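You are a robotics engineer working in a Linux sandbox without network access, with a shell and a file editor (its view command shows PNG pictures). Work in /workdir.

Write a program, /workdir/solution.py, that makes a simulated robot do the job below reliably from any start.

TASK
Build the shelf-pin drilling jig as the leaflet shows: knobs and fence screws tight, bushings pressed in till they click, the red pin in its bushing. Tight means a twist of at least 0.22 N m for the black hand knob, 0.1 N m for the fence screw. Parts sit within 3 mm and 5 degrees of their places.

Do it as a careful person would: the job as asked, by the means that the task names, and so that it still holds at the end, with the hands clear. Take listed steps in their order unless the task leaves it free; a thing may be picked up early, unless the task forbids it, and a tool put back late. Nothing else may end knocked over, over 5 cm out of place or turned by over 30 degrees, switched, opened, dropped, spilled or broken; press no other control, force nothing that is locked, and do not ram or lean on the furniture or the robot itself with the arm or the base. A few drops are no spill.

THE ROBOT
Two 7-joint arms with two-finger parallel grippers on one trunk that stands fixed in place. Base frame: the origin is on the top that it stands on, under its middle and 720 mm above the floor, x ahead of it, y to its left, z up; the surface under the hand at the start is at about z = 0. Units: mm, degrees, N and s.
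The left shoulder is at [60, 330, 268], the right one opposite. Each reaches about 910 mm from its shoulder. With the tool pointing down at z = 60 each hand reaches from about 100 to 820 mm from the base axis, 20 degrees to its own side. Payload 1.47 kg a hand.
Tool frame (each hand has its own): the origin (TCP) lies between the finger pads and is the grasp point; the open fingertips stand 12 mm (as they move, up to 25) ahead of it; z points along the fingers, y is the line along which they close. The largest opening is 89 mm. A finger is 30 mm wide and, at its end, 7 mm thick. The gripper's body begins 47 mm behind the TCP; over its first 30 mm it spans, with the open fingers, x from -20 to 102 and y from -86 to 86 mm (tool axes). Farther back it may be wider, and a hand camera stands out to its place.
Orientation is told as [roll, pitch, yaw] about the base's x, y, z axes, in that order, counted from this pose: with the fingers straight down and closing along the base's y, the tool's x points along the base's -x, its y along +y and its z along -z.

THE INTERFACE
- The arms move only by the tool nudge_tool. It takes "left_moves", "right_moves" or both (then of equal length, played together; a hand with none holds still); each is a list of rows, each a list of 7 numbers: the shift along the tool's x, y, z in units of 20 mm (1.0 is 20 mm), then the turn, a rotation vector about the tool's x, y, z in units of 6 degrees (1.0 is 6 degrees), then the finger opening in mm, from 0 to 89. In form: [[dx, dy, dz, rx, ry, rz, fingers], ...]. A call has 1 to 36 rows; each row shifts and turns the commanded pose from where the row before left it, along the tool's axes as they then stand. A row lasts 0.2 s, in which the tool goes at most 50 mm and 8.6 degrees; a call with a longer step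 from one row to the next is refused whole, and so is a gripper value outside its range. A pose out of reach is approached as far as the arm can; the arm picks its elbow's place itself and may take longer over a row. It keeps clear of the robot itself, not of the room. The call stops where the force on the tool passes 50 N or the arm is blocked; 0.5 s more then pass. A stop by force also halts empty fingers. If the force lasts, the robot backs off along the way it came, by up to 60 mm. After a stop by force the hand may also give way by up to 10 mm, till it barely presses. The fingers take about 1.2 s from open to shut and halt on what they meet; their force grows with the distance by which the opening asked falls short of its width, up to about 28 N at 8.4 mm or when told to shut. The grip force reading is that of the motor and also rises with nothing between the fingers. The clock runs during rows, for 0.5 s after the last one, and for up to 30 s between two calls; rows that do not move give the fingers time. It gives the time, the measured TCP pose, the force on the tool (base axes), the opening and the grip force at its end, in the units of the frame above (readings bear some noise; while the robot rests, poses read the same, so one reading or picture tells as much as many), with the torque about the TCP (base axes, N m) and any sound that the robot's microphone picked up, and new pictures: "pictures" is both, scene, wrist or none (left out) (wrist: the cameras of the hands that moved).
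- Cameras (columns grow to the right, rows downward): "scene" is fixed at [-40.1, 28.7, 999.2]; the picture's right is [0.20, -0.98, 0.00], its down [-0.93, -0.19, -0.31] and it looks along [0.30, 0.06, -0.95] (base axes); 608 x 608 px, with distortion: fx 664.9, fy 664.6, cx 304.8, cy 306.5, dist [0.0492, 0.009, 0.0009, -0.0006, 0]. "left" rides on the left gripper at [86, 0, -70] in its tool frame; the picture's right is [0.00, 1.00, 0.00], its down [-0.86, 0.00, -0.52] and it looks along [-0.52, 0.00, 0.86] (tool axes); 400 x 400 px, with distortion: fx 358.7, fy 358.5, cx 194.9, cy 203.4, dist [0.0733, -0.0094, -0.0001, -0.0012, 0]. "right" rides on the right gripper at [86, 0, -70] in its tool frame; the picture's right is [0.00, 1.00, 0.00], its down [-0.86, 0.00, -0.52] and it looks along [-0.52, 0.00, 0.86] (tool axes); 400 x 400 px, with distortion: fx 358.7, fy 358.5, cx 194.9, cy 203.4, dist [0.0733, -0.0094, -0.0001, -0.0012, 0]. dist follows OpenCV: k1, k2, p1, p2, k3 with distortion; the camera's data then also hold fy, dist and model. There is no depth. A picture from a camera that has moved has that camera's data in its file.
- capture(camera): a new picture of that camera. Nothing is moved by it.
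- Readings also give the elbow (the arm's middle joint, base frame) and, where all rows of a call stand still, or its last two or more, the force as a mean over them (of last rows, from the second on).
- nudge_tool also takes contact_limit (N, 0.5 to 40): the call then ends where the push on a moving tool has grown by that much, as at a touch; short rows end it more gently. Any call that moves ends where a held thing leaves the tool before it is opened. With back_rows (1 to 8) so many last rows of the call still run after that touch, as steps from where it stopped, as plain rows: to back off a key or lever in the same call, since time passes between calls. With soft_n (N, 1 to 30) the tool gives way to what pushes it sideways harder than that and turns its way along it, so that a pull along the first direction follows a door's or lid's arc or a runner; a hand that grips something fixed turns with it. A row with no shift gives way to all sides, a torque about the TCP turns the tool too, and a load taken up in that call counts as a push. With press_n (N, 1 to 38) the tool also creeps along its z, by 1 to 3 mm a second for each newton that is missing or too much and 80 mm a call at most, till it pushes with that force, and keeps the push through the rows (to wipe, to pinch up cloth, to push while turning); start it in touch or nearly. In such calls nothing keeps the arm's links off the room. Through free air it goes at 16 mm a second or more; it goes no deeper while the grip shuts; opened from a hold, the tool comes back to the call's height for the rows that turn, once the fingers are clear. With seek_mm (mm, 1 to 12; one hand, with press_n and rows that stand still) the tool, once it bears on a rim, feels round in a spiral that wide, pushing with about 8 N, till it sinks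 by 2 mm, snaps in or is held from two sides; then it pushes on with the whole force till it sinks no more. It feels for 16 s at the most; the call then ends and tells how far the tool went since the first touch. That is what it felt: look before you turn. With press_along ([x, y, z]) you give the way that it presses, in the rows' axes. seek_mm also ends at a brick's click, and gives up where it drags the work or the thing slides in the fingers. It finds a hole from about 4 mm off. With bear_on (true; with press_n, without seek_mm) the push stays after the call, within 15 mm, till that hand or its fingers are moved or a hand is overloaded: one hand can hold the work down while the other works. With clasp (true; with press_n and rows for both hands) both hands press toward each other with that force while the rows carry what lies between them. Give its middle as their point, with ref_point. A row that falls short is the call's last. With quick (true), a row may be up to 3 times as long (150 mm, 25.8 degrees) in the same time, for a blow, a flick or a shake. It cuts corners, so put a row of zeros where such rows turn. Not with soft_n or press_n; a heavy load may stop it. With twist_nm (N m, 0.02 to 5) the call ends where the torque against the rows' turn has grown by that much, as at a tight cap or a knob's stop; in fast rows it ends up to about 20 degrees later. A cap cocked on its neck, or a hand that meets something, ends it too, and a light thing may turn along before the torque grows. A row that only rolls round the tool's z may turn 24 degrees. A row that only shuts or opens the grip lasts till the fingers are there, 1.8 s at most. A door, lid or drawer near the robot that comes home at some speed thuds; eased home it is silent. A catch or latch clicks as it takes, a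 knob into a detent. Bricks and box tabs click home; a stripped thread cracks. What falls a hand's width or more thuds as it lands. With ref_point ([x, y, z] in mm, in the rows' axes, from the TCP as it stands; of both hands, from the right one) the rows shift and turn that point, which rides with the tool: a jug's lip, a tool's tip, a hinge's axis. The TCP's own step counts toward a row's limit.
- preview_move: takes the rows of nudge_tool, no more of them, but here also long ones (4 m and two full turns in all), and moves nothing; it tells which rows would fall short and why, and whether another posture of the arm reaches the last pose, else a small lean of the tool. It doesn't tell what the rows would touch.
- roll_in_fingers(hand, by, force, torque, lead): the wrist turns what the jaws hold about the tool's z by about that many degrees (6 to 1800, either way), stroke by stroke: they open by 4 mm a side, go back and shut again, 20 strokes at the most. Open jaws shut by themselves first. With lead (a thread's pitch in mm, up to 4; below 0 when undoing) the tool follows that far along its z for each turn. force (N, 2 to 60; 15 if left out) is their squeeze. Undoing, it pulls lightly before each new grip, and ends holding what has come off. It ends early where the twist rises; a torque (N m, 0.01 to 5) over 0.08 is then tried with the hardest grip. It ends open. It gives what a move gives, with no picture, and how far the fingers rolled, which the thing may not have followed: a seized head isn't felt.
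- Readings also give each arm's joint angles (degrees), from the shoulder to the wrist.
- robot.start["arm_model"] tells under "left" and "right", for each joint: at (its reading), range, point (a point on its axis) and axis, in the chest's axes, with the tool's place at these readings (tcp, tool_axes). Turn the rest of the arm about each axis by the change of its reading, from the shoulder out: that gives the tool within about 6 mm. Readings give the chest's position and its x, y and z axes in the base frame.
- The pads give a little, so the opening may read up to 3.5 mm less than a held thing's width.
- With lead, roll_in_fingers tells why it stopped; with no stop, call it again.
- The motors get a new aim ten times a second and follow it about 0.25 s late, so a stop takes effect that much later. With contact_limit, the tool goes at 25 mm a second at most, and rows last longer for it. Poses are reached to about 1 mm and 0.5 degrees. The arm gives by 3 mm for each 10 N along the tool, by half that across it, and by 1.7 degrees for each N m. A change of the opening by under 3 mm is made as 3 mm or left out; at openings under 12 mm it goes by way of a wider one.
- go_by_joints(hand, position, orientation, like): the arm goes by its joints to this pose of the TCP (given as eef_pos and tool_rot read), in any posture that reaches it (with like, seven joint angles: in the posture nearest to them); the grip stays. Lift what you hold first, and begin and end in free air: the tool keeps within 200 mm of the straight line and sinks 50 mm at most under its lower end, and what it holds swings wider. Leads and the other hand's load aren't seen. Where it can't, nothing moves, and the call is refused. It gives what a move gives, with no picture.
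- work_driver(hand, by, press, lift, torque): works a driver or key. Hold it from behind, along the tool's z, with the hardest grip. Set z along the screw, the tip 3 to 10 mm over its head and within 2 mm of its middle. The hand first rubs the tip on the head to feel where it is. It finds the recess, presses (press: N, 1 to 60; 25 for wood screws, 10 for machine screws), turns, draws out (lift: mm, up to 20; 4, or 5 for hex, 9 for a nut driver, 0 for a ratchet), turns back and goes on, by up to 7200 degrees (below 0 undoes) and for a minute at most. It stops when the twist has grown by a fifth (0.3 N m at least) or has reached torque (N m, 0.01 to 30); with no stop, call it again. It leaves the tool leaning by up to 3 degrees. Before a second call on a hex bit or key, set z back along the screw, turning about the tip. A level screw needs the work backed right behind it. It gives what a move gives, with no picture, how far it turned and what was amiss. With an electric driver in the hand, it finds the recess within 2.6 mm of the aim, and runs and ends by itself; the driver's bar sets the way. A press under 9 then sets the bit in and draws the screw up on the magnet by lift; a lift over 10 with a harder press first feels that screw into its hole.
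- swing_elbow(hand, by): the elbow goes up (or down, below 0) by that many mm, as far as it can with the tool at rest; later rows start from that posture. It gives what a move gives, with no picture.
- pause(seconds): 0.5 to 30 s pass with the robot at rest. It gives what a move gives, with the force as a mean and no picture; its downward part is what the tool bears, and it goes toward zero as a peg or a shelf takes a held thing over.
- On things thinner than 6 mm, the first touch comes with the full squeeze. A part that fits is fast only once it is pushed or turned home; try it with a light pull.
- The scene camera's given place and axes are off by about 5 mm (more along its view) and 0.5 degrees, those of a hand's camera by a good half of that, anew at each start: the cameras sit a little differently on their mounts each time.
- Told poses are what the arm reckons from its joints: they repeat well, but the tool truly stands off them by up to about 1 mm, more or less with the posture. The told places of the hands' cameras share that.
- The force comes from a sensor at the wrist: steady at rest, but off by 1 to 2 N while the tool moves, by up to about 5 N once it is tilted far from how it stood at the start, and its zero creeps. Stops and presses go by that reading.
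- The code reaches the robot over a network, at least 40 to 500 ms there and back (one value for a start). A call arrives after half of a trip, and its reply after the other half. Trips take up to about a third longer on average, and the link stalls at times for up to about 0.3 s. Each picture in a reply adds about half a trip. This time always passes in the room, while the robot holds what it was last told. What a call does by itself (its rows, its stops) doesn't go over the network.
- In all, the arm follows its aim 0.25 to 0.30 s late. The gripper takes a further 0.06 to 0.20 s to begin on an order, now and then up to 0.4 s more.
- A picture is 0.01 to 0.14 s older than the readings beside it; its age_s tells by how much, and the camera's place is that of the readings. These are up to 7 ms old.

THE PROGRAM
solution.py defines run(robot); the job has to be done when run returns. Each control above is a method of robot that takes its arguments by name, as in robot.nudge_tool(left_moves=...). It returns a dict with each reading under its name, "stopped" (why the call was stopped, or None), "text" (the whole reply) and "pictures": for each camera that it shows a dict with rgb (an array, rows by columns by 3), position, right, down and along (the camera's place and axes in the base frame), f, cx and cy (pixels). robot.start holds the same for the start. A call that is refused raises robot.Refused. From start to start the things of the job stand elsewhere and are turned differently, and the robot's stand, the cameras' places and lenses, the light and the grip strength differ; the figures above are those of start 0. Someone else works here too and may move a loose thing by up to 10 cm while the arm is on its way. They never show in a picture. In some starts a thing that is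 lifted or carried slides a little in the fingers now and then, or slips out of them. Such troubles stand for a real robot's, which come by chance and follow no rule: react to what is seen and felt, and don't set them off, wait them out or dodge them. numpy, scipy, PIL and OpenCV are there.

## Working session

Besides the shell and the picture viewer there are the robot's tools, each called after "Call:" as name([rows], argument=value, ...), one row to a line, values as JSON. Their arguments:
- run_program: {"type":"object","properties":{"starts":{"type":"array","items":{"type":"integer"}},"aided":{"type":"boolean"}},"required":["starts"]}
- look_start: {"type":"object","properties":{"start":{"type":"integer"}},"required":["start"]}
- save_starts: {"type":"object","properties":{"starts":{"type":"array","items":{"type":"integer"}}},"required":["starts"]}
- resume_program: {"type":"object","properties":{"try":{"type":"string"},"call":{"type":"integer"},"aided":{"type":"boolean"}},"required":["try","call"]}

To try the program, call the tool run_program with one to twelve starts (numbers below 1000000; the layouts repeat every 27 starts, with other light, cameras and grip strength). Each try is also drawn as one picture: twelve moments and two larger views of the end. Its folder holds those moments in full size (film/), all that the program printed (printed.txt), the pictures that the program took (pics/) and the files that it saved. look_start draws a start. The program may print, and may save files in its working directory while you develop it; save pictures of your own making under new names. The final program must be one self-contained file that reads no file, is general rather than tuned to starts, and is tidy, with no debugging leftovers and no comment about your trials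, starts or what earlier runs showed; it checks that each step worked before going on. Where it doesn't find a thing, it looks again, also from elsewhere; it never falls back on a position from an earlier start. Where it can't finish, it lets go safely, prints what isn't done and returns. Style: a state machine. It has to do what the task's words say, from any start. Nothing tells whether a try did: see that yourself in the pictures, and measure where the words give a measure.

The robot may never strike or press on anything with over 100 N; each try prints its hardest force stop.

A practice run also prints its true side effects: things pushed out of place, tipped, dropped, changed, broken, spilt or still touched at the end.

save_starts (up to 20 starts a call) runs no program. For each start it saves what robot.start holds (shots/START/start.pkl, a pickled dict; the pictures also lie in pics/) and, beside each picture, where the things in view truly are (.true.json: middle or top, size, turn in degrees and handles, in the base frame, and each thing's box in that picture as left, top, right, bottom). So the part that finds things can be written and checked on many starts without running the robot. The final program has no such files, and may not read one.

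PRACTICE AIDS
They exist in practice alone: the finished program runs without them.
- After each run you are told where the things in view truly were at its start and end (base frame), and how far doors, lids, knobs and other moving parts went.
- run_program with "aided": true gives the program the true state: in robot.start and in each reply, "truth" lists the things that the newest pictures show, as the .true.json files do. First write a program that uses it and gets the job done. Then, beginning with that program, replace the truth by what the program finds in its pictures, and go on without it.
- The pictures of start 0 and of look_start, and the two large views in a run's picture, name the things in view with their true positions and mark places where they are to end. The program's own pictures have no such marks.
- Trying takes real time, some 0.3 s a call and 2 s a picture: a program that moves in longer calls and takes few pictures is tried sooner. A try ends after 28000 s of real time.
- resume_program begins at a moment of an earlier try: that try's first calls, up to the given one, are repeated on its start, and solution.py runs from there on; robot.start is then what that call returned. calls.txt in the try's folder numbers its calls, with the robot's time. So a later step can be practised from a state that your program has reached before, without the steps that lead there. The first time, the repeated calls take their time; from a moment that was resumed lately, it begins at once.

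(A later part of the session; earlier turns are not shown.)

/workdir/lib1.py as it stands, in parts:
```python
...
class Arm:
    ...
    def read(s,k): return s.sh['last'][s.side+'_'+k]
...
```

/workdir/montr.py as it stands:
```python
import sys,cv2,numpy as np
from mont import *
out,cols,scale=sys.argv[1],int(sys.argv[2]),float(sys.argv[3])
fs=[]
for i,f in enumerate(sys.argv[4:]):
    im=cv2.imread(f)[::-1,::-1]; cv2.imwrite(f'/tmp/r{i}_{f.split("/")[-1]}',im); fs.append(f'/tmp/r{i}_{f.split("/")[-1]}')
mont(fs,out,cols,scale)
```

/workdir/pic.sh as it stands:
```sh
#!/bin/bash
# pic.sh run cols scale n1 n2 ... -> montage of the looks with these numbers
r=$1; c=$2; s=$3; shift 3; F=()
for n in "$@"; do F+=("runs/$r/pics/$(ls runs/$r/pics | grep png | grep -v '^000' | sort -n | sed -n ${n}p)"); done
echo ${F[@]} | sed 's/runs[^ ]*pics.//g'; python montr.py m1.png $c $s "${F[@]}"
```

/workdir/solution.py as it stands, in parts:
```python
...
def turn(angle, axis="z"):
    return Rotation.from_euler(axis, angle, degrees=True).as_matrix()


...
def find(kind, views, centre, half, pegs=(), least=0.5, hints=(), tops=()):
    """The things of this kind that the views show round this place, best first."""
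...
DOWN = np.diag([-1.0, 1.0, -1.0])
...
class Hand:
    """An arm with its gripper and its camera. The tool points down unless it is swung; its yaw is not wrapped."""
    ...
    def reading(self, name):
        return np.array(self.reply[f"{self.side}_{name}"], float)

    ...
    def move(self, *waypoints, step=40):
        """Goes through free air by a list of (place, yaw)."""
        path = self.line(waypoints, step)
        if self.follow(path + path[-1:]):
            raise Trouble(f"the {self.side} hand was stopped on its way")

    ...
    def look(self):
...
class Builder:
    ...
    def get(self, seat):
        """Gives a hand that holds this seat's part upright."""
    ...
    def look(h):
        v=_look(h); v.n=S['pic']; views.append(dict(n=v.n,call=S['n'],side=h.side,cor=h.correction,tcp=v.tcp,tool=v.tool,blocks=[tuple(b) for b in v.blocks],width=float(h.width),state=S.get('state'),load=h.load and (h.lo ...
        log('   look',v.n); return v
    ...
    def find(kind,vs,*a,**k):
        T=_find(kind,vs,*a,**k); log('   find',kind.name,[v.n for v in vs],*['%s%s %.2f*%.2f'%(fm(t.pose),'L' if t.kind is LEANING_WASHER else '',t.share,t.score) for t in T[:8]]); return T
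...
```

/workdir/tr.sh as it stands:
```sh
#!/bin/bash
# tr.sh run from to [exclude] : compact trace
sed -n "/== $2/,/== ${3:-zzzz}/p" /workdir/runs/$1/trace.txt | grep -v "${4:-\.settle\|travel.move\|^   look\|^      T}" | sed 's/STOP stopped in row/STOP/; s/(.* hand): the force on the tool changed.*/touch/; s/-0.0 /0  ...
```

Call:
run_program(starts=[247,189,191,192,199,200,204,206], aided=true)

```text
start 247: the program ran to its end; ended at 1303 s after 744 calls; force stops 0; side effects: none; picture: runs/049_start247/film.png
truly, at the start (base frame, mm): jig base middle [220.0, 10.0, 37.0], turned -90.0 degrees; guide bar middle [332.0, -21.0, 9.0], turned -95.0 degrees; jig fence middle [397.0, 8.0, 10.0], turned -86.0 degrees; jig spacer middle [308.0, 206.0, 10.0], turned -101.0 degrees; fender washer middle [204.0, -215.0, 29.0], turned -90.0 degrees; jig spacer middle [309.0, 282.0, 10.0], turned -89.0 degrees; fender washer middle [204.0, -274.0, 29.0], turned -89.0 degrees; index pin middle [256.0, -295.0, 26.0], turned -90.0 degrees; drill bushing middle [204.0, 265.0, 21.0], turned -90.0 degrees; drill bushing middle [204.0, 215.0, 21.0], turned -90.0 degrees; drill bushing middle [256.0, 315.0, 21.0], turned -90.0 degrees; drill bushing middle [256.0, 265.0, 21.0], turned -90.0 degrees; drill bushing middle [256.0, 215.0, 21.0], turned -90.0 degrees; black hand knob middle [406.0, 203.0, 11.0], turned -104.0 degrees; fence screw middle [256.0, -195.0, 21.0], turned -90.0 degrees; black hand knob middle [283.0, 379.0, 11.0], turned -50.0 degrees
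truly, at the end (base frame, mm): jig base middle [218.0, 20.0, 37.0], turned -90.0 degrees; guide bar middle [196.0, 20.0, 47.0], turned -90.0 degrees; jig fence middle [243.0, 19.0, 24.0], turned -91.0 degrees; index pin middle [196.0, 100.0, 59.0], turned -90.0 degrees; drill bushing middle [196.0, -60.0, 53.0], turned -113.0 degrees; drill bushing middle [196.0, -28.0, 53.0], turned -90.0 degrees; drill bushing middle [196.0, 68.0, 53.0], turned -90.0 degrees; drill bushing middle [196.0, 4.0, 53.0], turned -90.0 degrees; drill bushing middle [196.0, 36.0, 53.0], turned -90.0 degrees; drill bushing middle [196.0, 100.0, 53.0], turned -93.0 degrees; black hand knob middle [197.0, 145.0, 69.0], turned -147.0 degrees; fence screw middle [243.0, 90.0, 21.0], turned -163.0 degrees; black hand knob middle [195.0, -105.0, 69.0], turned -96.0 degrees; fence screw middle [243.0, -50.0, 21.0], turned -125.0 degrees; padauk strip middle [236.0, 568.0, 16.0], turned -91.0 degrees; maple strip middle [230.0, 520.0, 16.0], turned -91.0 degrees
put the driver back: the driver's stand is not where it was
put the driver back: the driver's stand is not where it was
put the driver back: the driver's stand is not where it was
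put the driver back: the driver's stand is not where it was
put the driver back: the driver's stand is not where it was
put the driver back: the driver's stand is not where it was
put the driver back: the driver's stand is not where it was
Not done: "put the driver back" and all that follows it.
calls 744 t 1302.5 cpu 26

start 189: the program ran to its end; ended at 866 s after 409 calls; force stops 0; side effects: none; picture: runs/049_start189/film.png
truly, at the start (base frame, mm): jig base middle [270.0, 60.0, 37.0], turned -90.0 degrees; guide bar middle [373.0, 77.0, 9.0], turned -91.0 degrees; jig fence middle [446.0, 43.0, 10.0], turned -82.0 degrees; jig spacer middle [382.0, 282.0, 10.0], turned -81.0 degrees; fender washer middle [254.0, -165.0, 29.0], turned -90.0 degrees; jig spacer middle [350.0, 346.0, 10.0], turned -115.0 degrees; fender washer middle [254.0, -225.0, 29.0], turned -77.0 degrees; index pin middle [306.0, -245.0, 26.0], turned -90.0 degrees; drill bushing middle [254.0, 365.0, 21.0], turned -90.0 degrees; drill bushing middle [254.0, 315.0, 21.0], turned -90.0 degrees; drill bushing middle [254.0, 265.0, 21.0], turned -90.0 degrees; drill bushing middle [306.0, 365.0, 21.0], turned -90.0 degrees; drill bushing middle [306.0, 315.0, 21.0], turned -90.0 degrees; drill bushing middle [306.0, 265.0, 21.0], turned -90.0 degrees; black hand knob middle [444.0, 220.0, 11.0], turned -88.0 degrees; fence screw middle [306.0, -145.0, 21.0], turned -90.0 degrees
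truly, at the end (base frame, mm): jig base middle [270.0, 57.0, 37.0], turned -90.0 degrees; guide bar middle [248.0, 57.0, 47.0], turned -90.0 degrees; jig fence middle [446.0, 43.0, 10.0], turned -82.0 degrees; jig spacer middle [249.0, 181.0, 28.0], turned -81.0 degrees; fender washer middle [249.0, 181.0, 57.0], turned -72.0 degrees; fender washer middle [248.0, -68.0, 57.0], turned -44.0 degrees; index pin middle [306.0, -245.0, 26.0], turned -90.0 degrees; drill bushing middle [254.0, 365.0, 21.0], turned -90.0 degrees; drill bushing middle [254.0, 315.0, 21.0], turned -90.0 degrees; drill bushing middle [254.0, 265.0, 21.0], turned -90.0 degrees; drill bushing middle [306.0, 365.0, 21.0], turned -90.0 degrees; drill bushing middle [306.0, 315.0, 21.0], turned -90.0 degrees; drill bushing middle [306.0, 265.0, 21.0], turned -90.0 degrees; fence screw middle [306.0, -145.0, 21.0], turned -90.0 degrees; black hand knob middle [248.0, -69.0, 76.0], turned 55.0 degrees; fence screw middle [306.0, -195.0, 21.0], turned -90.0 degrees
start knob 2: the knob has slipped from the fingers
start knob 2: the knob has slipped from the fingers
start knob 2: the knob is not where it was
start knob 2: the knob is not where it was
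start knob 2: the knob is not where it was
start knob 2: the knob is not where it was
start knob 2: the knob is not where it was
Not done: "start knob 2" and all that follows it.
calls 409 t 865.9 cpu 109

start 191: the program ran to its end; ended at 1402 s after 759 calls; force stops 0; side effects: none; picture: runs/049_start191/film.png
truly, at the start (base frame, mm): jig base middle [270.0, 60.0, 37.0], turned -90.0 degrees; guide bar middle [371.0, 55.0, 9.0], turned -89.0 degrees; jig fence middle [445.0, 31.0, 10.0], turned -96.0 degrees; jig spacer middle [373.0, 258.0, 10.0], turned -86.0 degrees; fender washer middle [257.0, -184.0, 19.0], turned -92.0 degrees; jig spacer middle [503.0, 317.0, 10.0], turned -93.0 degrees; fender washer middle [254.0, -225.0, 29.0], turned -90.0 degrees; index pin middle [306.0, -245.0, 26.0], turned -90.0 degrees; drill bushing middle [254.0, 365.0, 21.0], turned -90.0 degrees; drill bushing middle [254.0, 315.0, 21.0], turned -90.0 degrees; drill bushing middle [254.0, 265.0, 21.0], turned -90.0 degrees; drill bushing middle [306.0, 365.0, 21.0], turned -90.0 degrees; drill bushing middle [306.0, 315.0, 21.0], turned -90.0 degrees; drill bushing middle [306.0, 265.0, 21.0], turned -90.0 degrees; black hand knob middle [451.0, 220.0, 11.0], turned -89.0 degrees; fence screw middle [306.0, -145.0, 21.0], turned -90.0 degrees
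truly, at the end (base frame, mm): jig base middle [272.0, 55.0, 37.0], turned -92.0 degrees; guide bar middle [250.0, 55.0, 47.0], turned -92.0 degrees; jig fence middle [297.0, 54.0, 24.0], turned -92.0 degrees; jig spacer middle [254.0, 181.0, 28.0], turned -87.0 degrees; fender washer middle [254.0, 180.0, 57.0], turned -76.0 degrees; index pin middle [252.0, 135.0, 59.0], turned -91.0 degrees; drill bushing middle [249.0, 7.0, 53.0], turned -91.0 degrees; drill bushing middle [248.0, -25.0, 53.0], turned -91.0 degrees; drill bushing middle [251.0, 71.0, 53.0], turned -91.0 degrees; drill bushing middle [252.0, 135.0, 53.0], turned -91.0 degrees; drill bushing middle [250.0, 39.0, 53.0], turned -91.0 degrees; drill bushing middle [251.0, 103.0, 53.0], turned -91.0 degrees; black hand knob middle [254.0, 181.0, 69.0], turned -130.0 degrees; fence screw middle [299.0, 124.0, 21.0], turned -166.0 degrees; black hand knob middle [246.0, -69.0, 69.0], turned -107.0 degrees; fence screw middle [295.0, -16.0, 21.0], turned -166.0 degrees
The jig is built.
calls 759 t 1401.9 cpu 22

start 192: the program ran to its end; ended at 2077 s after 1036 calls; force stops 0; side effects: none; picture: runs/049_start192/film.png
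truly, at the start (base frame, mm): jig base middle [270.0, 60.0, 37.0], turned -90.0 degrees; guide bar middle [374.0, 69.0, 9.0], turned -91.0 degrees; jig fence middle [440.0, 74.0, 10.0], turned -89.0 degrees; jig spacer middle [424.0, 213.0, 10.0], turned -83.0 degrees; fender washer middle [269.0, -166.0, 25.0], turned -85.0 degrees; jig spacer middle [354.0, 388.0, 10.0], turned -85.0 degrees; fender washer middle [269.0, -220.0, 24.0], turned -87.0 degrees; index pin middle [306.0, -245.0, 26.0], turned -90.0 degrees; drill bushing middle [254.0, 365.0, 21.0], turned -90.0 degrees; drill bushing middle [254.0, 315.0, 21.0], turned -90.0 degrees; drill bushing middle [254.0, 265.0, 21.0], turned -90.0 degrees; drill bushing middle [306.0, 365.0, 21.0], turned -90.0 degrees; drill bushing middle [306.0, 315.0, 21.0], turned -90.0 degrees; drill bushing middle [306.0, 265.0, 21.0], turned -90.0 degrees; black hand knob middle [405.0, 279.0, 11.0], turned -81.0 degrees; fence screw middle [306.0, -145.0, 21.0], turned -90.0 degrees
truly, at the end (base frame, mm): jig base middle [264.0, 69.0, 37.0], turned -91.0 degrees; guide bar middle [242.0, 69.0, 47.0], turned -91.0 degrees; jig fence middle [289.0, 69.0, 24.0], turned -91.0 degrees; index pin middle [243.0, 149.0, 59.0], turned -93.0 degrees; drill bushing middle [242.0, 53.0, 53.0], turned -89.0 degrees; drill bushing middle [241.0, -11.0, 53.0], turned -91.0 degrees; drill bushing middle [244.0, 149.0, 53.0], turned -70.0 degrees; drill bushing middle [241.0, 21.0, 53.0], turned -91.0 degrees; drill bushing middle [242.0, 85.0, 53.0], turned -89.0 degrees; drill bushing middle [243.0, 117.0, 53.0], turned -92.0 degrees; black hand knob middle [245.0, 195.0, 69.0], turned -124.0 degrees; fence screw middle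 [288.0, -1.0, 21.0], turned -166.0 degrees; black hand knob middle [239.0, -55.0, 69.0], turned -79.0 degrees; fence screw middle [291.0, 139.0, 21.0], turned -179.0 degrees; pressure bar middle [283.0, 520.0, 15.0], turned -90.0 degrees; maple strip middle [280.0, 570.0, 16.0], turned -91.0 degrees
fit washer 2: the fingers missed the leaning washer
press in bushing 2: the bushing has slipped from the fingers
press in bushing 5: the bushing has slipped from the fingers
press in bushing 5: the fingers do not get round the bushing
press in bushing 6: the bushing is not where it was
The jig is built.
calls 1036 t 2076.5 cpu 91

start 199: the program ran to its end; ended at 1287 s after 693 calls; force stops 0; side effects: none; picture: runs/049_start199/film.png
truly, at the start (base frame, mm): jig base middle [270.0, 60.0, 37.0], turned -90.0 degrees; guide bar middle [365.0, 46.0, 9.0], turned -90.0 degrees; jig fence middle [426.0, 55.0, 10.0], turned -87.0 degrees; jig spacer middle [373.0, 293.0, 10.0], turned -114.0 degrees; fender washer middle [254.0, -165.0, 29.0], turned -90.0 degrees; jig spacer middle [348.0, 356.0, 10.0], turned -70.0 degrees; fender washer middle [252.0, -208.0, 24.0], turned -99.0 degrees; index pin middle [306.0, -245.0, 26.0], turned -90.0 degrees; drill bushing middle [254.0, 365.0, 21.0], turned -90.0 degrees; drill bushing middle [254.0, 315.0, 21.0], turned -90.0 degrees; drill bushing middle [254.0, 265.0, 21.0], turned -90.0 degrees; drill bushing middle [306.0, 365.0, 21.0], turned -90.0 degrees; drill bushing middle [306.0, 315.0, 21.0], turned -90.0 degrees; drill bushing middle [306.0, 265.0, 21.0], turned -90.0 degrees; black hand knob middle [430.0, 193.0, 11.0], turned -115.0 degrees; fence screw middle [306.0, -145.0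, 21.0], turned -90.0 degrees
truly, at the end (base frame, mm): jig base middle [271.0, 62.0, 37.0], turned -90.0 degrees; guide bar middle [248.0, 61.0, 47.0], turned -90.0 degrees; jig fence middle [296.0, 62.0, 24.0], turned -90.0 degrees; index pin middle [248.0, 141.0, 59.0], turned -91.0 degrees; drill bushing middle [248.0, 77.0, 53.0], turned -90.0 degrees; drill bushing middle [248.0, -19.0, 53.0], turned -90.0 degrees; drill bushing middle [248.0, 13.0, 53.0], turned -90.0 degrees; drill bushing middle [248.0, 45.0, 53.0], turned -90.0 degrees; drill bushing middle [248.0, 109.0, 53.0], turned -91.0 degrees; drill bushing middle [248.0, 141.0, 53.0], turned -85.0 degrees; black hand knob middle [249.0, -63.0, 69.0], turned -154.0 degrees; fence screw middle [296.0, 132.0, 21.0], turned -165.0 degrees; black hand knob middle [249.0, 187.0, 69.0], turned -142.0 degrees; fence screw middle [296.0, -8.0, 21.0], turned -164.0 degrees; pressure bar middle [283.0, 520.0, 15.0], turned -90.0 degrees; maple strip middle [280.0, 570.0, 16.0], turned -91.0 degrees
The jig is built.
calls 693 t 1287.0 cpu 26

start 200: the program ran to its end; ended at 1535 s after 745 calls; force stops 0; side effects: none; picture: runs/049_start200/film.png
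truly, at the start (base frame, mm): jig base middle [270.0, 60.0, 37.0], turned -90.0 degrees; guide bar middle [384.0, 47.0, 9.0], turned -91.0 degrees; jig fence middle [440.0, 77.0, 10.0], turned -92.0 degrees; jig spacer middle [365.0, 276.0, 10.0], turned -98.0 degrees; fender washer middle [254.0, -165.0, 29.0], turned -90.0 degrees; jig spacer middle [376.0, 334.0, 10.0], turned -87.0 degrees; fender washer middle [254.0, -225.0, 29.0], turned -90.0 degrees; index pin middle [306.0, -245.0, 26.0], turned -90.0 degrees; drill bushing middle [254.0, 365.0, 21.0], turned -90.0 degrees; drill bushing middle [254.0, 315.0, 21.0], turned -90.0 degrees; drill bushing middle [254.0, 265.0, 21.0], turned -90.0 degrees; drill bushing middle [306.0, 365.0, 21.0], turned -90.0 degrees; drill bushing middle [306.0, 315.0, 21.0], turned -90.0 degrees; drill bushing middle [306.0, 265.0, 21.0], turned -90.0 degrees; black hand knob middle [424.0, 230.0, 11.0], turned -106.0 degrees; fence screw middle [306.0, -145.0, 21.0], turned -90.0 degrees
truly, at the end (base frame, mm): 
press in bushing 6: the bushing has slipped from the fingers
press in bushing 6: the right hand did not get to its place
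press in bushing 6: the left hand did not get to its place
press in bushing 6: the bushing is not where it was
press in bushing 6: the right hand did not get to its place
press in bushing 6: the right hand did not get to its place
press in bushing 6: the right hand did not get to its place
Not done: "press in bushing 6" and all that follows it.
calls 745 t 1535.3 cpu 83

start 204: the program ran to its end; ended at 1909 s after 890 calls; force stops 0; side effects: none; picture: runs/049_start204/film.png
truly, at the start (base frame, mm): jig base middle [270.0, 60.0, 37.0], turned -90.0 degrees; guide bar middle [379.0, 64.0, 9.0], turned -85.0 degrees; jig fence middle [436.0, 87.0, 10.0], turned -90.0 degrees; jig spacer middle [377.0, 296.0, 10.0], turned -79.0 degrees; fender washer middle [259.0, -184.0, 19.0], turned -87.0 degrees; jig spacer middle [348.0, 246.0, 10.0], turned -92.0 degrees; fender washer middle [254.0, -225.0, 29.0], turned -90.0 degrees; index pin middle [306.0, -245.0, 26.0], turned -90.0 degrees; drill bushing middle [254.0, 365.0, 21.0], turned -90.0 degrees; drill bushing middle [254.0, 315.0, 21.0], turned -90.0 degrees; drill bushing middle [254.0, 265.0, 21.0], turned -90.0 degrees; drill bushing middle [306.0, 365.0, 21.0], turned -90.0 degrees; drill bushing middle [306.0, 315.0, 21.0], turned -90.0 degrees; drill bushing middle [306.0, 265.0, 21.0], turned -90.0 degrees; black hand knob middle [440.0, 269.0, 11.0], turned -90.0 degrees; fence screw middle [306.0, -145.0, 21.0], turned -90.0 degrees
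truly, at the end (base frame, mm): jig base middle [271.0, 64.0, 37.0], turned -92.0 degrees; guide bar middle [248.0, 65.0, 47.0], turned -92.0 degrees; jig fence middle [295.0, 64.0, 24.0], turned -92.0 degrees; index pin middle [251.0, 145.0, 59.0], turned -94.0 degrees; drill bushing middle [246.0, -15.0, 53.0], turned -92.0 degrees; drill bushing middle [247.0, 17.0, 53.0], turned -92.0 degrees; drill bushing middle [250.0, 113.0, 53.0], turned -92.0 degrees; drill bushing middle [248.0, 49.0, 53.0], turned -92.0 degrees; drill bushing middle [249.0, 81.0, 53.0], turned -93.0 degrees; drill bushing middle [251.0, 145.0, 53.0], turned -95.0 degrees; black hand knob middle [252.0, 190.0, 69.0], turned -135.0 degrees; fence screw middle [298.0, 134.0, 21.0], turned -165.0 degrees; black hand knob middle [245.0, -60.0, 69.0], turned -94.0 degrees; fence screw middle [294.0, -6.0, 21.0], turned -166.0 degrees; pressure bar middle [283.0, 520.0, 15.0], turned -90.0 degrees; maple strip middle [280.0, 570.0, 16.0], turned -91.0 degrees
fit guide bar 1: the guide bar does not go in
The jig is built.
calls 890 t 1908.5 cpu 23

start 206: the program ran to its end; ended at 1405 s after 781 calls; force stops 0; side effects: none; picture: runs/049_start206/film.png
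truly, at the start (base frame, mm): jig base middle [270.0, 60.0, 37.0], turned -90.0 degrees; guide bar middle [366.0, 76.0, 9.0], turned -89.0 degrees; jig fence middle [425.0, 119.0, 10.0], turned -98.0 degrees; jig spacer middle [369.0, 271.0, 10.0], turned -74.0 degrees; fender washer middle [252.0, -182.0, 24.0], turned -83.0 degrees; jig spacer middle [354.0, 370.0, 10.0], turned -74.0 degrees; fender washer middle [269.0, -222.0, 24.0], turned -89.0 degrees; index pin middle [306.0, -245.0, 26.0], turned -90.0 degrees; drill bushing middle [254.0, 365.0, 21.0], turned -90.0 degrees; drill bushing middle [254.0, 315.0, 21.0], turned -90.0 degrees; drill bushing middle [254.0, 265.0, 21.0], turned -90.0 degrees; drill bushing middle [306.0, 365.0, 21.0], turned -90.0 degrees; drill bushing middle [306.0, 315.0, 21.0], turned -90.0 degrees; drill bushing middle [306.0, 265.0, 21.0], turned -90.0 degrees; black hand knob middle [465.0, 287.0, 11.0], turned -91.0 degrees; fence screw middle [306.0, -145.0, 21.0], turned -90.0 degrees
truly, at the end (base frame, mm): jig base middle [267.0, 61.0, 37.0], turned -91.0 degrees; guide bar middle [245.0, 61.0, 47.0], turned -91.0 degrees; jig fence middle [292.0, 61.0, 24.0], turned -91.0 degrees; index pin middle [247.0, 141.0, 59.0], turned -93.0 degrees; drill bushing middle [246.0, 109.0, 53.0], turned -91.0 degrees; drill bushing middle [245.0, 77.0, 53.0], turned -91.0 degrees; drill bushing middle [244.0, 13.0, 53.0], turned -91.0 degrees; drill bushing middle [247.0, 141.0, 53.0], turned -91.0 degrees; drill bushing middle [245.0, 45.0, 53.0], turned -91.0 degrees; drill bushing middle [244.0, -19.0, 53.0], turned -91.0 degrees; black hand knob middle [248.0, 187.0, 69.0], turned -132.0 degrees; fence screw middle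 [294.0, 131.0, 21.0], turned -164.0 degrees; black hand knob middle [242.0, -63.0, 69.0], turned -97.0 degrees; fence screw middle [291.0, -9.0, 21.0], turned -166.0 degrees; pressure bar middle [283.0, 520.0, 15.0], turned -90.0 degrees; maple strip middle [280.0, 570.0, 16.0], turned -91.0 degrees
The jig is built.
calls 781 t 1404.5 cpu 20
```

```bash
cd /workdir; W=150 ./tr.sh 049_start247 "take the driver" "drive screw 1" "spot_jig\|^      T" | head -14; W=150 ./tr.sh 049_start247 "put the driver back" "zzz" "spot_jig\|^      T" | head -12;  tail -12 runs/049_start247/trace.txt | cut -c1-150; echo; W=170 ./tr.sh 049_start189 "start knob 2" "zzz" "spot_jig\|^   look\|^      T [^b]\|   find [^k]\|   fit sight\|unwind\|travel.move.*w 8[89]\|fallen [^k]" | head -64
```

```text
== take the driver call 690 t 1170.9
#691 1176 r travel.move [302.5 -539.6 319.8] y-89.7 w 68.0 J[66 -42 -54]  
#692 1177 r unwind.take_posture [302.2 -539.6 319.6] y-89.5 Tz0.04 w 68.0 J[11 -36 -23]  
#693 1180 r travel.move [355.4 -254.4 336.1] y-54.3 Tz0.04 w 68.0 J[31 -12 -7]  
   look 91
#695 1181 r travel.move [354.0 -254.8 300.3] y-54.3 Tz0.04 w 68.0 J[31 -13 -8]  
   look 92
   find driver [91, 92] [352.9 -253.7 36.3 226.0] 0.79*0.92
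#697 1183 r settle.move [354.8 -254.3 254.6] y-53.8 Tz0.04 w 68.0 J[31 -14 -8]  
#698 1184 r pinch.settle [354.9 -254.2 254.8] y-53.8 Tz0.04 w 68.0 J[31 -14 -8]  
#699 1184 r pinch.settle [354.8 -254.2 254.8] y-53.8 Tz0.04 w 68.0 J[31 -14 -8]  
#700 1185 r pinch.settle [353.4 -253.2 254.5] y-53.8 Tz0.04 w 68.0 J[31 -13 -8]  
#701 1186 r pinch.settle [354.0 -254.4 254.5] y-53.3 Tz0.03 w 68.0 J[31 -14 -8]  
#702 1192 r pinch.slide [354.2 -253.9 201.4] y-53.3 Tz0.04 w 68.0 J[31 -15 -9]  
== put the driver back call 723 t 1275.4
#724 1278 r travel.move [354.8 -254.7 300.5] y-53.3 F[0 0.5 -4.2] Tz0.03 w 42.0 J[35 -16 -9]  
   look 95
   fit held [95] [353.17 -254.45 36.55 325.03] d [-0.29 -0.22 0.19] 1.00
   fit held [95] [353.17 -254.45 36.56 325.03] d [-0.29 -0.22 0.20] 1.00
   fit held [95] [353.22 -254.41 36.72 315.56] d [-0.24 -0.18 0.36] 0.52
   fit held [95] [353.41 -254.76 36.55 324.60] d [-0.06 -0.53 0.19] 1.00
   fit held [95] [353.26 -254.50 36.51 324.60] d [-0.20 -0.27 0.15] 1.00
   fit stow_driver [95] [351.99 -246.38 30.15 70.00] d [-0.93 7.34 -6.16] 0.12
!! put the driver back Trouble("the driver's stand is not where it was")
== put the driver back call 725 t 1278.0
#726 1279 r travel.move [354.7 -254.5 300.5] y-53.3 F[0 0.5 -4.2] Tz0.03 w 42.0 J[35 -16 -9]  
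   fit held [101] [353.05 -254.34 36.49 316.04] d [-0.29 -0.22 0.13] 0.48
   fit held [101] [353.34 -254.72 36.50 324.59] d [-0.00 -0.60 0.14] 1.00
   fit held [101] [353.15 -254.40 36.46 324.59] d [-0.20 -0.28 0.10] 1.00
   fit stow_driver [101] [349.18 -251.86 27.49 70.00] d [-3.73 1.86 -8.82] 0.19
!! put the driver back Trouble("the driver's stand is not where it was")
#738 1285 r travel.move [354.7 -254.1 292.3] [-0.2 0.1 -53.3] F[0.4 0.2 -3.6] Tz0.03 w 42.0 J[35 -16 -9]  
#739 1293 r put_back.slide [354.4 -253.5 220.3] [0.1 0.3 -53.3] F[0.0 2.3 -3.5] Tz0.03 w 42.0 J[34 -18 -10]  
#740 1296 r put_back.slide [353.8 -253.6 201.7] [0.3 0.3 -53.2] F[0.4 2.3 -2.9] Tz0.04 w 42.0 J[34 -18 -11]  STOP stopped in row 12 (right hand): the 
#741 1297 r let_go.grip [354.2 -254.6 201.7] [0.1 -0.1 -53.3] F[-0.1 0.2 -0.4] Tz0.03 w 67.5 J[34 -18 -11]  
#742 1299 r let_go.slide [353.8 -253.8 222.6] [0.1 -0.1 -53.2] F[0.4 0.1 -0.7] Tz0.03 w 67.5 J[34 -17 -11]  
#743 1299 r let_go.slide [353.7 -253.9 222.3] [0.1 -0.1 -53.3] F[0.3 0.1 -0.8] Tz0.04 w 67.5 J[34 -17 -11]  
#744 1302 r travel.move [300.6 -540.7 319.9] [0.0 0.0 -90.2] F[-0.1 0.5 -0.7] Tz0.03 w 67.5 J[13 -37 -24]  

== start knob 2 call 223 t 429.3
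#224 433 l travel.move [445.0 219.0 159.6] y-90.0 F[0 -0.3 -1.0] w 45.6 J[4 12 2]  
#226 435 l travel.move [444.2 219.1 97.3] y-90.0 w 45.6 J[4 12 0]  
   find knob [46, 47] [443.5 220.4 0 22.5] 1.00*1.00
#228 437 l settle.move [443.8 220.3 55.5] y-90.0 w 45.6 J[4 12 -2]  
#229 440 l pinch.slide [444.1 220.3 34.1] y-90.0 w 45.6 J[4 11 -4]  
#230 442 l pinch.grip [444.1 220.3 34.4] y-90.0 w 34.0 J[4 11 -4]  
#231 444 l lift.slide [444.5 220.1 59.5] y-90.0 w 0.8 J[4 12 -2]  STOP 7 (left hand): the held thing left the tool; the commanded pose is now the measured one
!! start knob 2 Trouble('the knob has slipped from the fingers')
#232 446 l free_hands.grip [444.5 220.1 59.6] y-90.0 w 10.7 J[4 12 -2]  
#233 449 l free_hands.slide [444.0 220.3 159.3] y-90.0 w 10.7 J[4 11 2]  
#234 453 l travel.move [300.1 540.9 319.6] y-90.0 F[-0.1 0 -1.0] w 10.7 J[-11 -22 -12]  
      T black hand knob [456.0, 233.0, 14.0] -70.0 53
   find knob [49, 50, 51, 52, 53] [460.2 241.0 0 22.5] 0.49*0.62
   find knob [49, 50, 51, 52, 53, 54, 55, 56, 57, 58] [460.2 241.0 0 22.5] 0.49*0.63
   fallen knob  [455.7 231.0 14.4] head 59 tilt 53 q 0.83
   fallen knob  [403.0 -158.5 14.9] head 273 tilt 60 q 0.66
== start knob 2 call 258 t 496.1
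#260 518 l travel.move [456.5 230.5 129.2] y-30.9 w 44.7 J[15 -1 0]  
#262 522 l travel.move [456.0 230.7 129.2] y-122.0 F[0.4 0 -1.0] w 44.7 J[19 -4 -1]  
#264 528 l travel.move [456.9 230.8 129.2] y56.0 w 44.7 J[33 -19 -1]  
   find knob [59, 60, 61]
   fallen knob  [455.5 232.4 14.4] head 57 tilt 53 q 0.92
   fallen knob [59, 60, 61] [455.8 232.2 14.4] head 61 tilt 53 q 0.94
#266 539 l settle.move [456.8 230.4 70.1] y-29.7 w 41.6 J[31 -16 3]  
#267 540 l pinch.settle [456.2 232.4 69.0] y-29.8 w 41.6 J[31 -17 3]  
#268 544 l pinch.slide [456.4 231.9 32.8] y-29.6 w 41.6 J[35 -20 8]  
#269 546 l pinch.grip [457.1 231.7 34.3] y-29.6 F[0.2 0.2 2.2] w 22.9 J[35 -20 8]  
#270 548 l lift.slide [456.1 231.9 58.4] y-29.6 F[0.1 0.1 -1.3] w 22.9 J[35 -21 4]  
#271 554 l travel.move [139.5 94.0 103.7] y179.8 w 0 J[81 -12 -10] thud STOP 24 (left hand): the held thing left the tool; the commanded pose is now the measured one
!! start knob 2 Trouble('the knob has slipped from the fingers')
#272 555 l free_hands.grip [139.7 94.5 103.4] y179.9 w 10.1 J[81 -12 -10]  
#273 557 l free_hands.slide [138.9 94.1 160.3] y179.9 F[0.1 0 -1.0] w 10.1 J[81 -10 -8]  
#274 562 l travel.move [301.7 539.8 320.4] y-90.0 w 10.1 J[44 -46 -43]  
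      T black hand knob [-90.0, 91.0, 17.0] -180.0 90
   find knob [63, 64, 65, 66, 67]
   find knob [63, 64, 65, 66, 67, 68, 69, 70, 71, 72]
   fallen knob  [427.8 -158.9 16.2] head 272 tilt 71 q 0.82
   fallen knob  [506.5 -82.5 11.3] head 120 tilt 180 q 0.36
== start knob 2 call 298 t 603.9
#299 620 r travel.move [429.1 -159.9 319.1] y-90.2 F[-1.2 -0.2 0.1] w 44.7 J[17 7 2]  
   find knob [73]
!! start knob 2 Trouble('the knob is not where it was')
#301 624 r travel.move [300.1 -540.2 320.2] y-90.2 w 44.7 J[-0 -30 -18]  
   find knob [75, 76, 77, 78, 79]
   find knob [75, 76, 77, 78, 79, 80, 81, 82, 83, 84]
   fallen knob  [412.1 -159.3 15.0] head 272 tilt 62 q 0.70
   fallen knob  [398.5 -159.5 14.6] head 270 tilt 61 q 0.71
   fallen knob  [502.4 -45.6 15.5] head 167 tilt 90 q 0.36
== start knob 2 call 325 t 665.7
#326 681 r travel.move [399.5 -159.5 319.7] y-90.0 F[-1.1 -0.1 0.2] w 45.1 J[12 12 4]  
   find knob [85]
!! start knob 2 Trouble('the knob is not where it was')
#328 685 r travel.move [300.7 -540.9 320.2] y-90.0 F[-1.0 -0.2 0.2] w 45.1 J[-3 -28 -16]  
   find knob [87, 88, 89, 90, 91]
   find knob [87, 88, 89, 90, 91, 92, 93, 94, 95, 96]
   fallen knob  [428.5 -159.6 15.5] head 275 tilt 90 q 0.78
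== start knob 2 call 351 t 726.4
#352 741 r travel.move [429.2 -159.8 319.5] y-89.9 w 45.1 J[0 21 6]  
   find knob [97]
!! start knob 2 Trouble('the knob is not where it was')
#354 745 r travel.move [299.6 -540.9 319.6] y-90.0 w 45.1 J[-16 -19 -10]  
   find knob [99, 100, 101, 102, 103]
   find knob [99, 100, 101, 102, 103, 104, 105, 106, 107, 108]
```

```bash
cd /workdir && grep -n "find driver" runs/049_start247/trace.txt | cut -c1-120; W=150 ./tr.sh 049_start247 "fit washer 2" "start knob 1" "spot_jig\|^      T\|   fi\|   look" | head -12; echo; W=170 ./tr.sh 049_start200 "press in bushing 6" "zzz" "spot_jig\|^   look\|^      T [^d]\|53.0\] \|   find \|   fit sight\|unwind\|travel.move.*w 8[89]\|fallen [^b]" | head -44
```

```text
91:   find driver [19, 20] [352.7 -254.3 35.9 226.0] 0.88*0.91
1021:   find driver [91, 92] [352.9 -253.7 36.3 226.0] 0.79*0.92
== fit washer 2 call 166 t 290.1
#167 292 l travel.move [204.0 -273.8 159.7] y-89.9 w 32.5 J[59 24 -15]  
#169 294 l travel.move [204.0 -273.8 105.1] y-89.8 w 32.5 J[61 21 -15]  
#171 295 l settle.move [204.0 -275.5 64.5] y-110.1 w 32.5 J[59 23 -19]  
#172 296 l pinch.settle [203.9 -275.5 64.6] y-110.1 w 32.5 J[59 23 -19]  
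#173 297 l pinch.settle [203.9 -274.1 64.5] y-110.1 w 32.5 J[59 23 -19]  
#174 298 l pinch.settle [204.3 -275.3 64.8] y-110.1 w 32.5 J[59 23 -19]  
#175 300 l pinch.slide [204.3 -275.1 50.4] y-110.1 F[-1.1 -0.2 -0.2] w 32.5 J[59 22 -19]  
#176 301 l pinch.grip [204.4 -275.0 50.5] y-110.1 w 23.5 J[59 22 -19]  
#177 303 l lift.slide [204.6 -275.7 76.0] y-110.1 w 23.5 J[59 23 -18]  
#178 307 l travel.move [196.0 135.4 161.2] y-89.4 F[-1.1 0.4 -0.1] w 23.5 J[42 13 10]  
#180 309 l settle.move [198.1 135.4 107.1] y-89.4 w 23.5 J[42 15 12]  

== press in bushing 6 call 558 t 1133.7
#559 1136 l travel.move [252.8 364.7 160.3] y-90.0 w 28.9 J[0 -11 -10]  
#560 1138 l swing_out.take_posture [252.7 364.5 160.8] y-90.0 w 28.9 J[24 -32 -31]  
#561 1139 l travel.move [254.8 364.6 160.0] y-90.0 w 28.9 J[24 -33 -31]  
#563 1141 l travel.move [253.8 365.0 107.4] y-90.0 w 28.9 J[22 -40 -38]  
#565 1143 l settle.move [254.3 364.0 67.9] y-90.0 w 28.9 J[21 -47 -46]  
#566 1144 l pinch.settle [254.1 365.2 67.7] y-90.1 w 28.9 J[20 -47 -46]  
#567 1145 l pinch.settle [254.4 364.4 67.8] y-90.0 w 28.9 J[20 -46 -46]  
#568 1146 l pinch.settle [254.1 365.4 68.1] y-90.0 w 28.9 J[20 -47 -46]  
#569 1147 l pinch.settle [254.6 364.6 67.6] y-90.0 w 28.9 J[21 -47 -46]  
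#570 1150 l pinch.slide [254.5 364.3 52.3] y-90.0 Tz0.03 w 28.9 J[21 -49 -49]  
#571 1151 l pinch.grip [254.4 364.3 52.2] y-90.0 Tz0.03 w 17.9 J[21 -49 -49]  
#572 1153 l lift.slide [254.8 364.4 76.6] y-90.0 w 17.9 J[20 -45 -44]  
#573 1155 l travel.move [251.4 318.1 160.0] y-90.4 F[0.1 1.0 0.7] w 0 J[31 -26 -25]  STOP 5 (left hand): the held thing left the tool; the commanded pose is now the measu
!! press in bushing 6 Trouble('the bushing has slipped from the fingers')
#574 1158 l travel.move [299.9 540.7 320.1] y-90.0 w 0 J[35 -46 -38]  
   fallen bushing  [490.4 338.7 8.3] head 189 tilt 80 q 0.68
   fallen bushing  [536.1 341.3 8.3] head -2 tilt 80 q 0.57
   fallen bushing  [110.0 370.8 8.3] head 349 tilt 80 q 0.43
   fallen bushing  [495.0 -58.1 8.3] head 280 tilt 80 q 0.41
== press in bushing 6 call 598 t 1202.3
#599 1210 r travel.move [130.6 241.0 320.4] y-90.1 Tz-0.04 w 28.9 J[46 52 -22]  
!! press in bushing 6 OutOfReach('the right hand did not get to its place')
#600 1215 r travel.move [300.3 -539.4 319.1] y-90.0 Tz-0.04 w 28.9 J[16 -39 -26]  
   fallen bushing  [490.2 338.6 8.3] head 189 tilt 80 q 0.69
   fallen bushing  [533.4 340.8 8.3] head 188 tilt 80 q 0.54
   fallen bushing  [495.4 -56.7 8.3] head 279 tilt 80 q 0.51
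   fallen bushing  [493.9 -27.0 8.3] head 86 tilt 80 q 0.42
== press in bushing 6 call 623 t 1256.6
#626 1271 l travel.move [137.6 385.0 320.5] y-90.2 w 28.9 J[-73 10 10]  
#627 1272 l travel.move [137.6 385.1 320.6] y-90.2 w 28.9 J[-73 10 10]  
#628 1273 l travel.move [137.6 385.1 320.6] y-90.2 w 28.9 J[-73 10 10]  
!! press in bushing 6 OutOfReach('the left hand did not get to its place')
#629 1275 l travel.move [299.6 540.3 319.9] y-90.0 w 28.9 J[-83 30 18]  
   fallen bushing  [490.5 338.9 8.3] head 190 tilt 80 q 0.64
   fallen bushing  [541.4 341.2 8.3] head -3 tilt 80 q 0.59
   fallen bushing  [495.3 -53.9 8.3] head 279 tilt 80 q 0.47
   fallen bushing  [493.6 -23.6 8.3] head 277 tilt 80 q 0.41
== press in bushing 6 call 654 t 1319.8
#656 1333 l travel.move [488.6 482.5 135.9] y2.5 w 28.9 J[1 -21 2]  
#658 1337 l travel.move [489.2 481.5 135.3] y-88.5 w 28.9 J[-1 -19 2]  
#660 1342 l travel.move [488.8 482.4 135.5] y-179.5 w 28.9 J[-3 -16 2]  
#662 1346 l travel.move [489.0 482.7 135.6] y89.7 w 28.9 J[-6 -14 1]  
!! press in bushing 6 Trouble('the bushing is not where it was')
```

View /workdir/runs/049_start200/film.png

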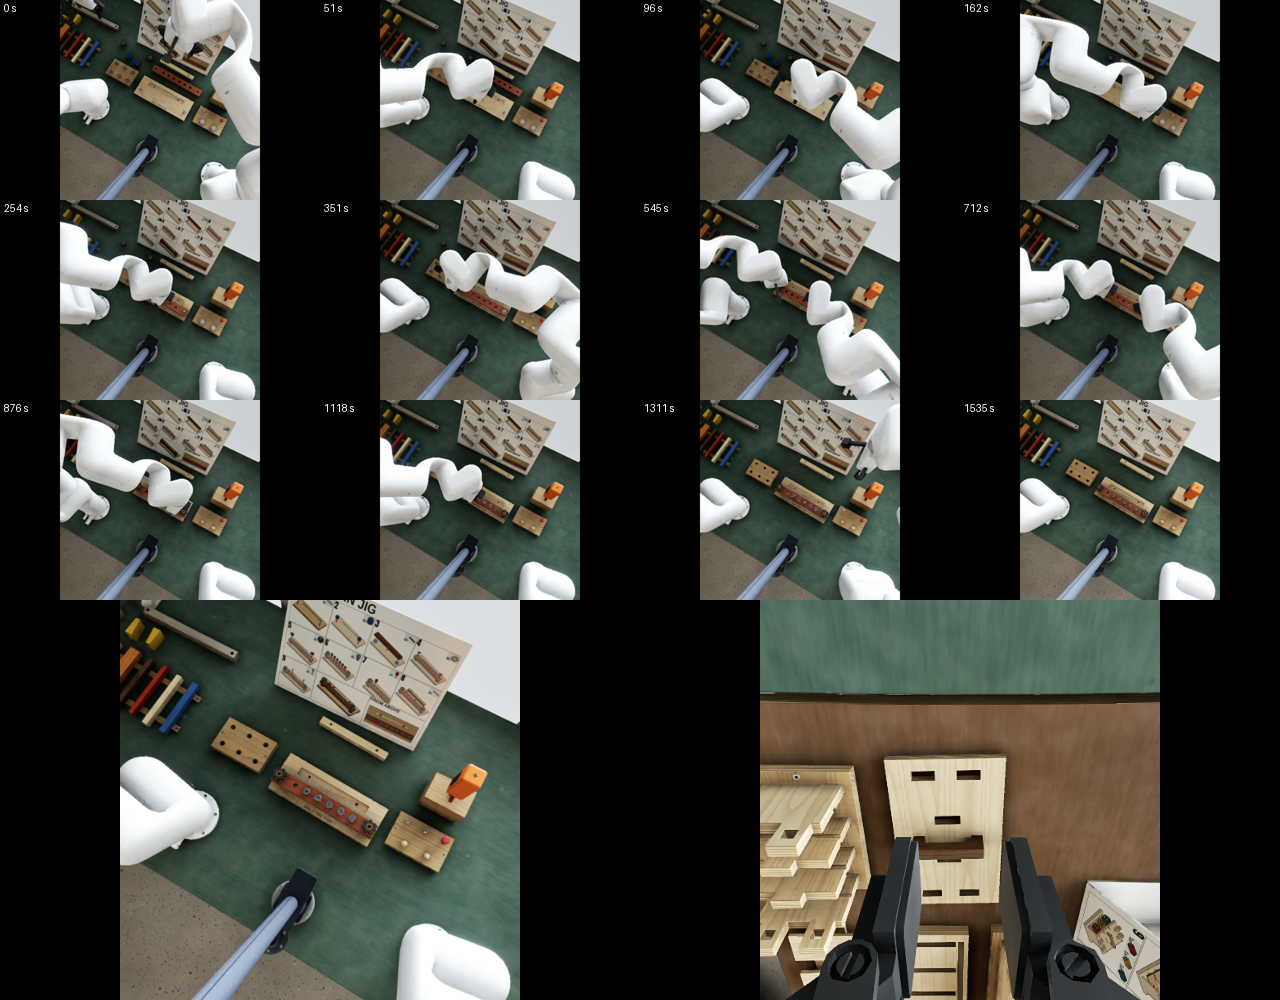

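```bash
cd /workdir && sed -n '/== press in bushing 6/,$p' runs/049_start200/trace.txt | grep "^   look\|^      T" | head -16 | tr '\n' ';' | cut -c1-500; echo; n=$(sed -n '/has slipped/,$p' runs/049_start200/trace.txt | grep -m1 "^   look" | awk '{print $2}'); ./pic.sh 049_start200 3 1.0 $((n+1)) $((n+2)) $((n+3)) $((n+4)) $((n+5)) $((n+6))
```

```text
      T jig base [262.0, 55.0, 37.0] -92.0 0;      T guide bar [240.0, 55.0, 47.0] -92.0 0;      T jig spacer [244.0, 180.0, 28.0] -100.0 0;      T fender washer [244.0, 180.0, 57.0] -74.0 0;      T jig spacer [237.0, -70.0, 28.0] -82.0 0;      T fender washer [236.0, -70.0, 57.0] -73.0 0;      T drill bushing [239.0, 7.0, 53.0] -91.0 0;      T drill bushing [238.0, -25.0, 53.0] -91.0 0;      T drill bushing [242.0, 103.0, 53.0] -72.0 0;      T drill bushing [241.0, 71.0, 53.0] -92.0 0;      T d

636_left.png 638_left.png 640_left.png 643_left.png 645_left.png 647_left.png
```

View /workdir/m1.png

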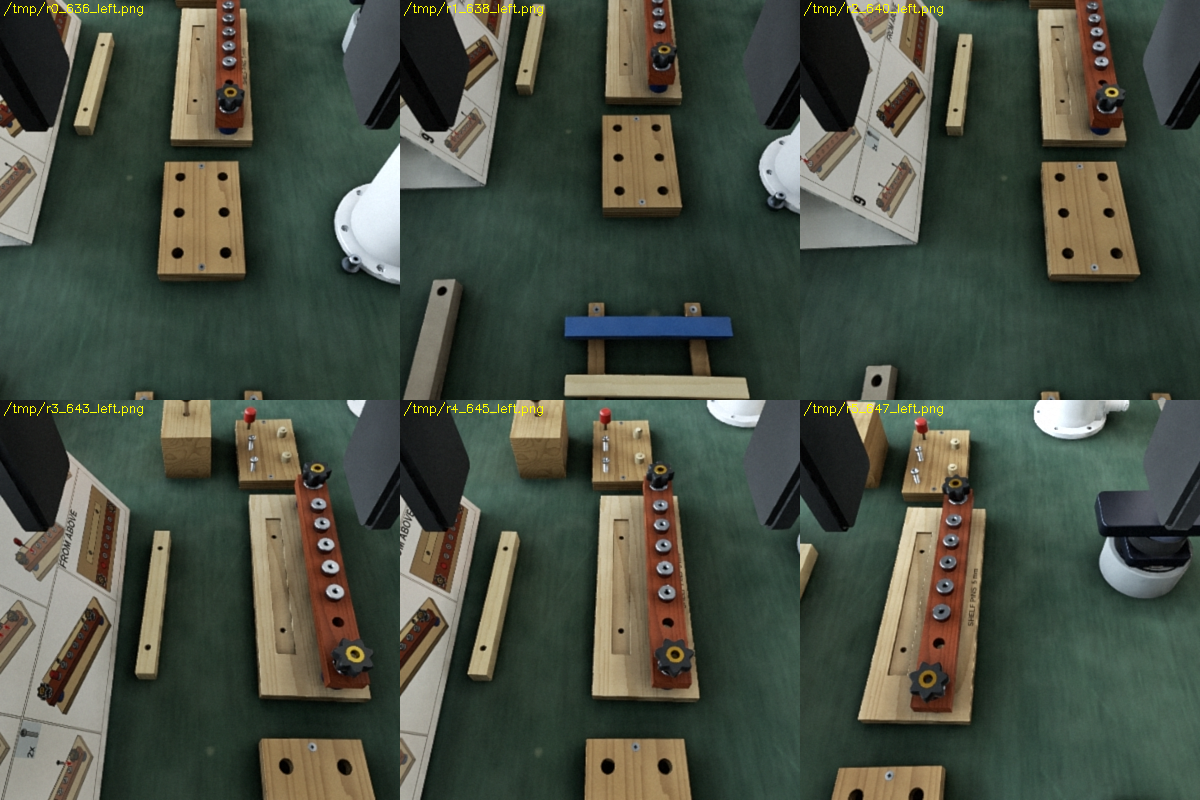

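```bash
cd /workdir && cat > t40.py <<'E'
import re,os,numpy as np
names={'spacer':'jig spacer','guide bar':'guide bar','washer':'fender washer','leaning washer':'fender washer','knob':'black hand knob','bushing':'drill bushing','pin':'index pin','fence':'jig fence','screw':'fence screw'}
seen=set()
for r in sorted(os.listdir('runs')):
    f=f'runs/{r}/trace.txt'
    if not os.path.exists(f): continue
    L=open(f).read().split('\n'); out=[]
    for i,l in enumerate(L):
        m=re.search(r"the ([a-z ]+) has slipped",l)
        if not m or m[1] not in names: continue
        nat=not any('DROP' in x for x in L[max(0,i-4):i]); pos=[x for x in L[max(0,i-5):i] if x.startswith('#')]
        at=re.search(r'\[(\S+) (\S+) (\S+)\]',pos[-1]).groups() if pos else '???'
        old=[np.array(re.search(r'\[(.*)\]',x)[1].split(','),float) for x in L[:i] if x.startswith('      T '+names[m[1]])]
        land=None
        for x in L[i+1:]:
            if x.startswith('#') and 'lift.slide' in x: break
            if x.startswith('      T '+names[m[1]]):
                c=np.array(re.search(r'\[(.*)\]',x)[1].split(','),float)
                if not any(np.linalg.norm(c-o)<6 for o in old) and c[2]<52: land=(*c.astype(int),x.split()[-1]); break
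        out.append(f"{'N' if nat else 'i'} {m[1]} z{float(at[2]):.0f}->{','.join(map(str,land)) if land else None}")
    if out: print(r,'; '.join(out))
E
python t40.py
```

```text
033_start91 N spacer z56->344,349,10,0; N bushing z160->132,355,8,80
036_start135 i spacer z160->448,197,10,180
036_start139 i spacer z160->291,259,10,180; N spacer z161->222,-14,28,180; N spacer z320->None
036_start146 i spacer z160->278,227,14,90
037_start139 i spacer z160->294,-132,14,90
037_start146 i spacer z160->370,207,10,0; i spacer z160->377,206,14,90; i knob z160->None; i bushing z160->318,217,8,80; i bushing z160->294,282,32,80; i pin z160->263,-105,24,180; i fence z161->366,73,10,0; i screw z160->None
048_start174 N fence z161->None; N fence z59->None
049_start189 N knob z60->456,233,14,53; N knob z104->-90,91,17,90
049_start192 N bushing z74->None; N bushing z160->303,283,32,80
049_start200 N bushing z160->None
```

```bash
cd /workdir && cat > x3.py <<'E'

def run(robot):
    L,Rr=Hand(robot,'left'),Hand(robot,'right')
    def rows(h,path,w):
        out=[]; aim,ax=h.aim,h.axes
        for p,a in path:
            out.append([float(v) for v in (*(ax.T@(p-aim)/20),*(Rotation.from_matrix(ax.T@a).as_rotvec(degrees=True)/6),w)]); aim,ax=p,a
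        return out
    def st(h,t): print(t,h.reading('eef_pos'),h.joints,h.reading('elbow'),h.reply.get('stopped'))
    az=40; u=turn(az)[:,0]; S=np.array([60,330,0.])
    L.opening=30
    L.move((S+230*u+(0,0,200),az-180)); st(L,'L')
    L.look()
    for lean in (25,30,35,40):
        ax=turn(az-180)@DOWN@turn(-lean,'y')
        if ax[:,2]@u>0: ax=turn(az-180)@DOWN@turn(lean,'y'); print('sign +')
        path=[(L.aim,ax)]+[(S+r*u+(0,0,z),ax) for r,z in ((180,100),(160,40))]+[(S+r*u+(0,0,32),ax) for r in range(150,59,-5)]
        r=robot.preview_move(left_moves=rows(L,path,30)); t=r['text']
        import re; m=re.search(r'row (\d+)',t)
        print(lean,'first short r',150-5*(int(m[1])-4) if m else None,t[t.find('('):][:260].replace('\n',' '))
E
cat prog.py x3.py > solution.py; grep -n "^== press in bushing 6" runs/049_start200/trace.txt | head -3
```

```text
802:== press in bushing 6 call 558 t 1133.7
867:== press in bushing 6 call 598 t 1202.3
904:== press in bushing 6 call 623 t 1256.6
```

Call:
resume_program(try="049_start200", call=598)

```text
start 200: the program ran to its end; ended at 1207 s after 6 calls; force stops 0; side effects: none; picture: runs/050_start200/film.png
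truly, at the start (base frame, mm): jig base middle [270.0, 60.0, 37.0], turned -90.0 degrees; guide bar middle [384.0, 47.0, 9.0], turned -91.0 degrees; jig fence middle [440.0, 77.0, 10.0], turned -92.0 degrees; jig spacer middle [365.0, 276.0, 10.0], turned -98.0 degrees; fender washer middle [254.0, -165.0, 29.0], turned -90.0 degrees; jig spacer middle [376.0, 334.0, 10.0], turned -87.0 degrees; fender washer middle [254.0, -225.0, 29.0], turned -90.0 degrees; index pin middle [306.0, -245.0, 26.0], turned -90.0 degrees; drill bushing middle [254.0, 365.0, 21.0], turned -90.0 degrees; drill bushing middle [254.0, 315.0, 21.0], turned -90.0 degrees; drill bushing middle [254.0, 265.0, 21.0], turned -90.0 degrees; drill bushing middle [306.0, 365.0, 21.0], turned -90.0 degrees; drill bushing middle [306.0, 315.0, 21.0], turned -90.0 degrees; drill bushing middle [306.0, 265.0, 21.0], turned -90.0 degrees; black hand knob middle [424.0, 230.0, 11.0], turned -106.0 degrees; fence screw middle [306.0, -145.0, 21.0], turned -90.0 degrees
truly, at the end (base frame, mm): 
L [236.4 478.4 200.1] [ 15.6 -71.1 -42.4 157.9 -39.7  87.7  40.9] [-185.   434.9  399. ] None
25 first short r 90 (row 16: the arm would meet the robot's body; short by 6.0 mm and 0.0 degrees; no clear posture reaches the last pose from here)
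30 first short r 90 (row 16: the arm would meet the robot's body; short by 7.0 mm and 0.0 degrees; no clear posture reaches the last pose from here)
35 first short r 95 (row 15: the arm would meet the robot's body; short by 3.0 mm and 0.0 degrees; no clear posture reaches the last pose from here)
40 first short r 95 (row 15: the arm would meet the robot's body; short by 4.0 mm and 0.0 degrees; no clear posture reaches the last pose from here)
```

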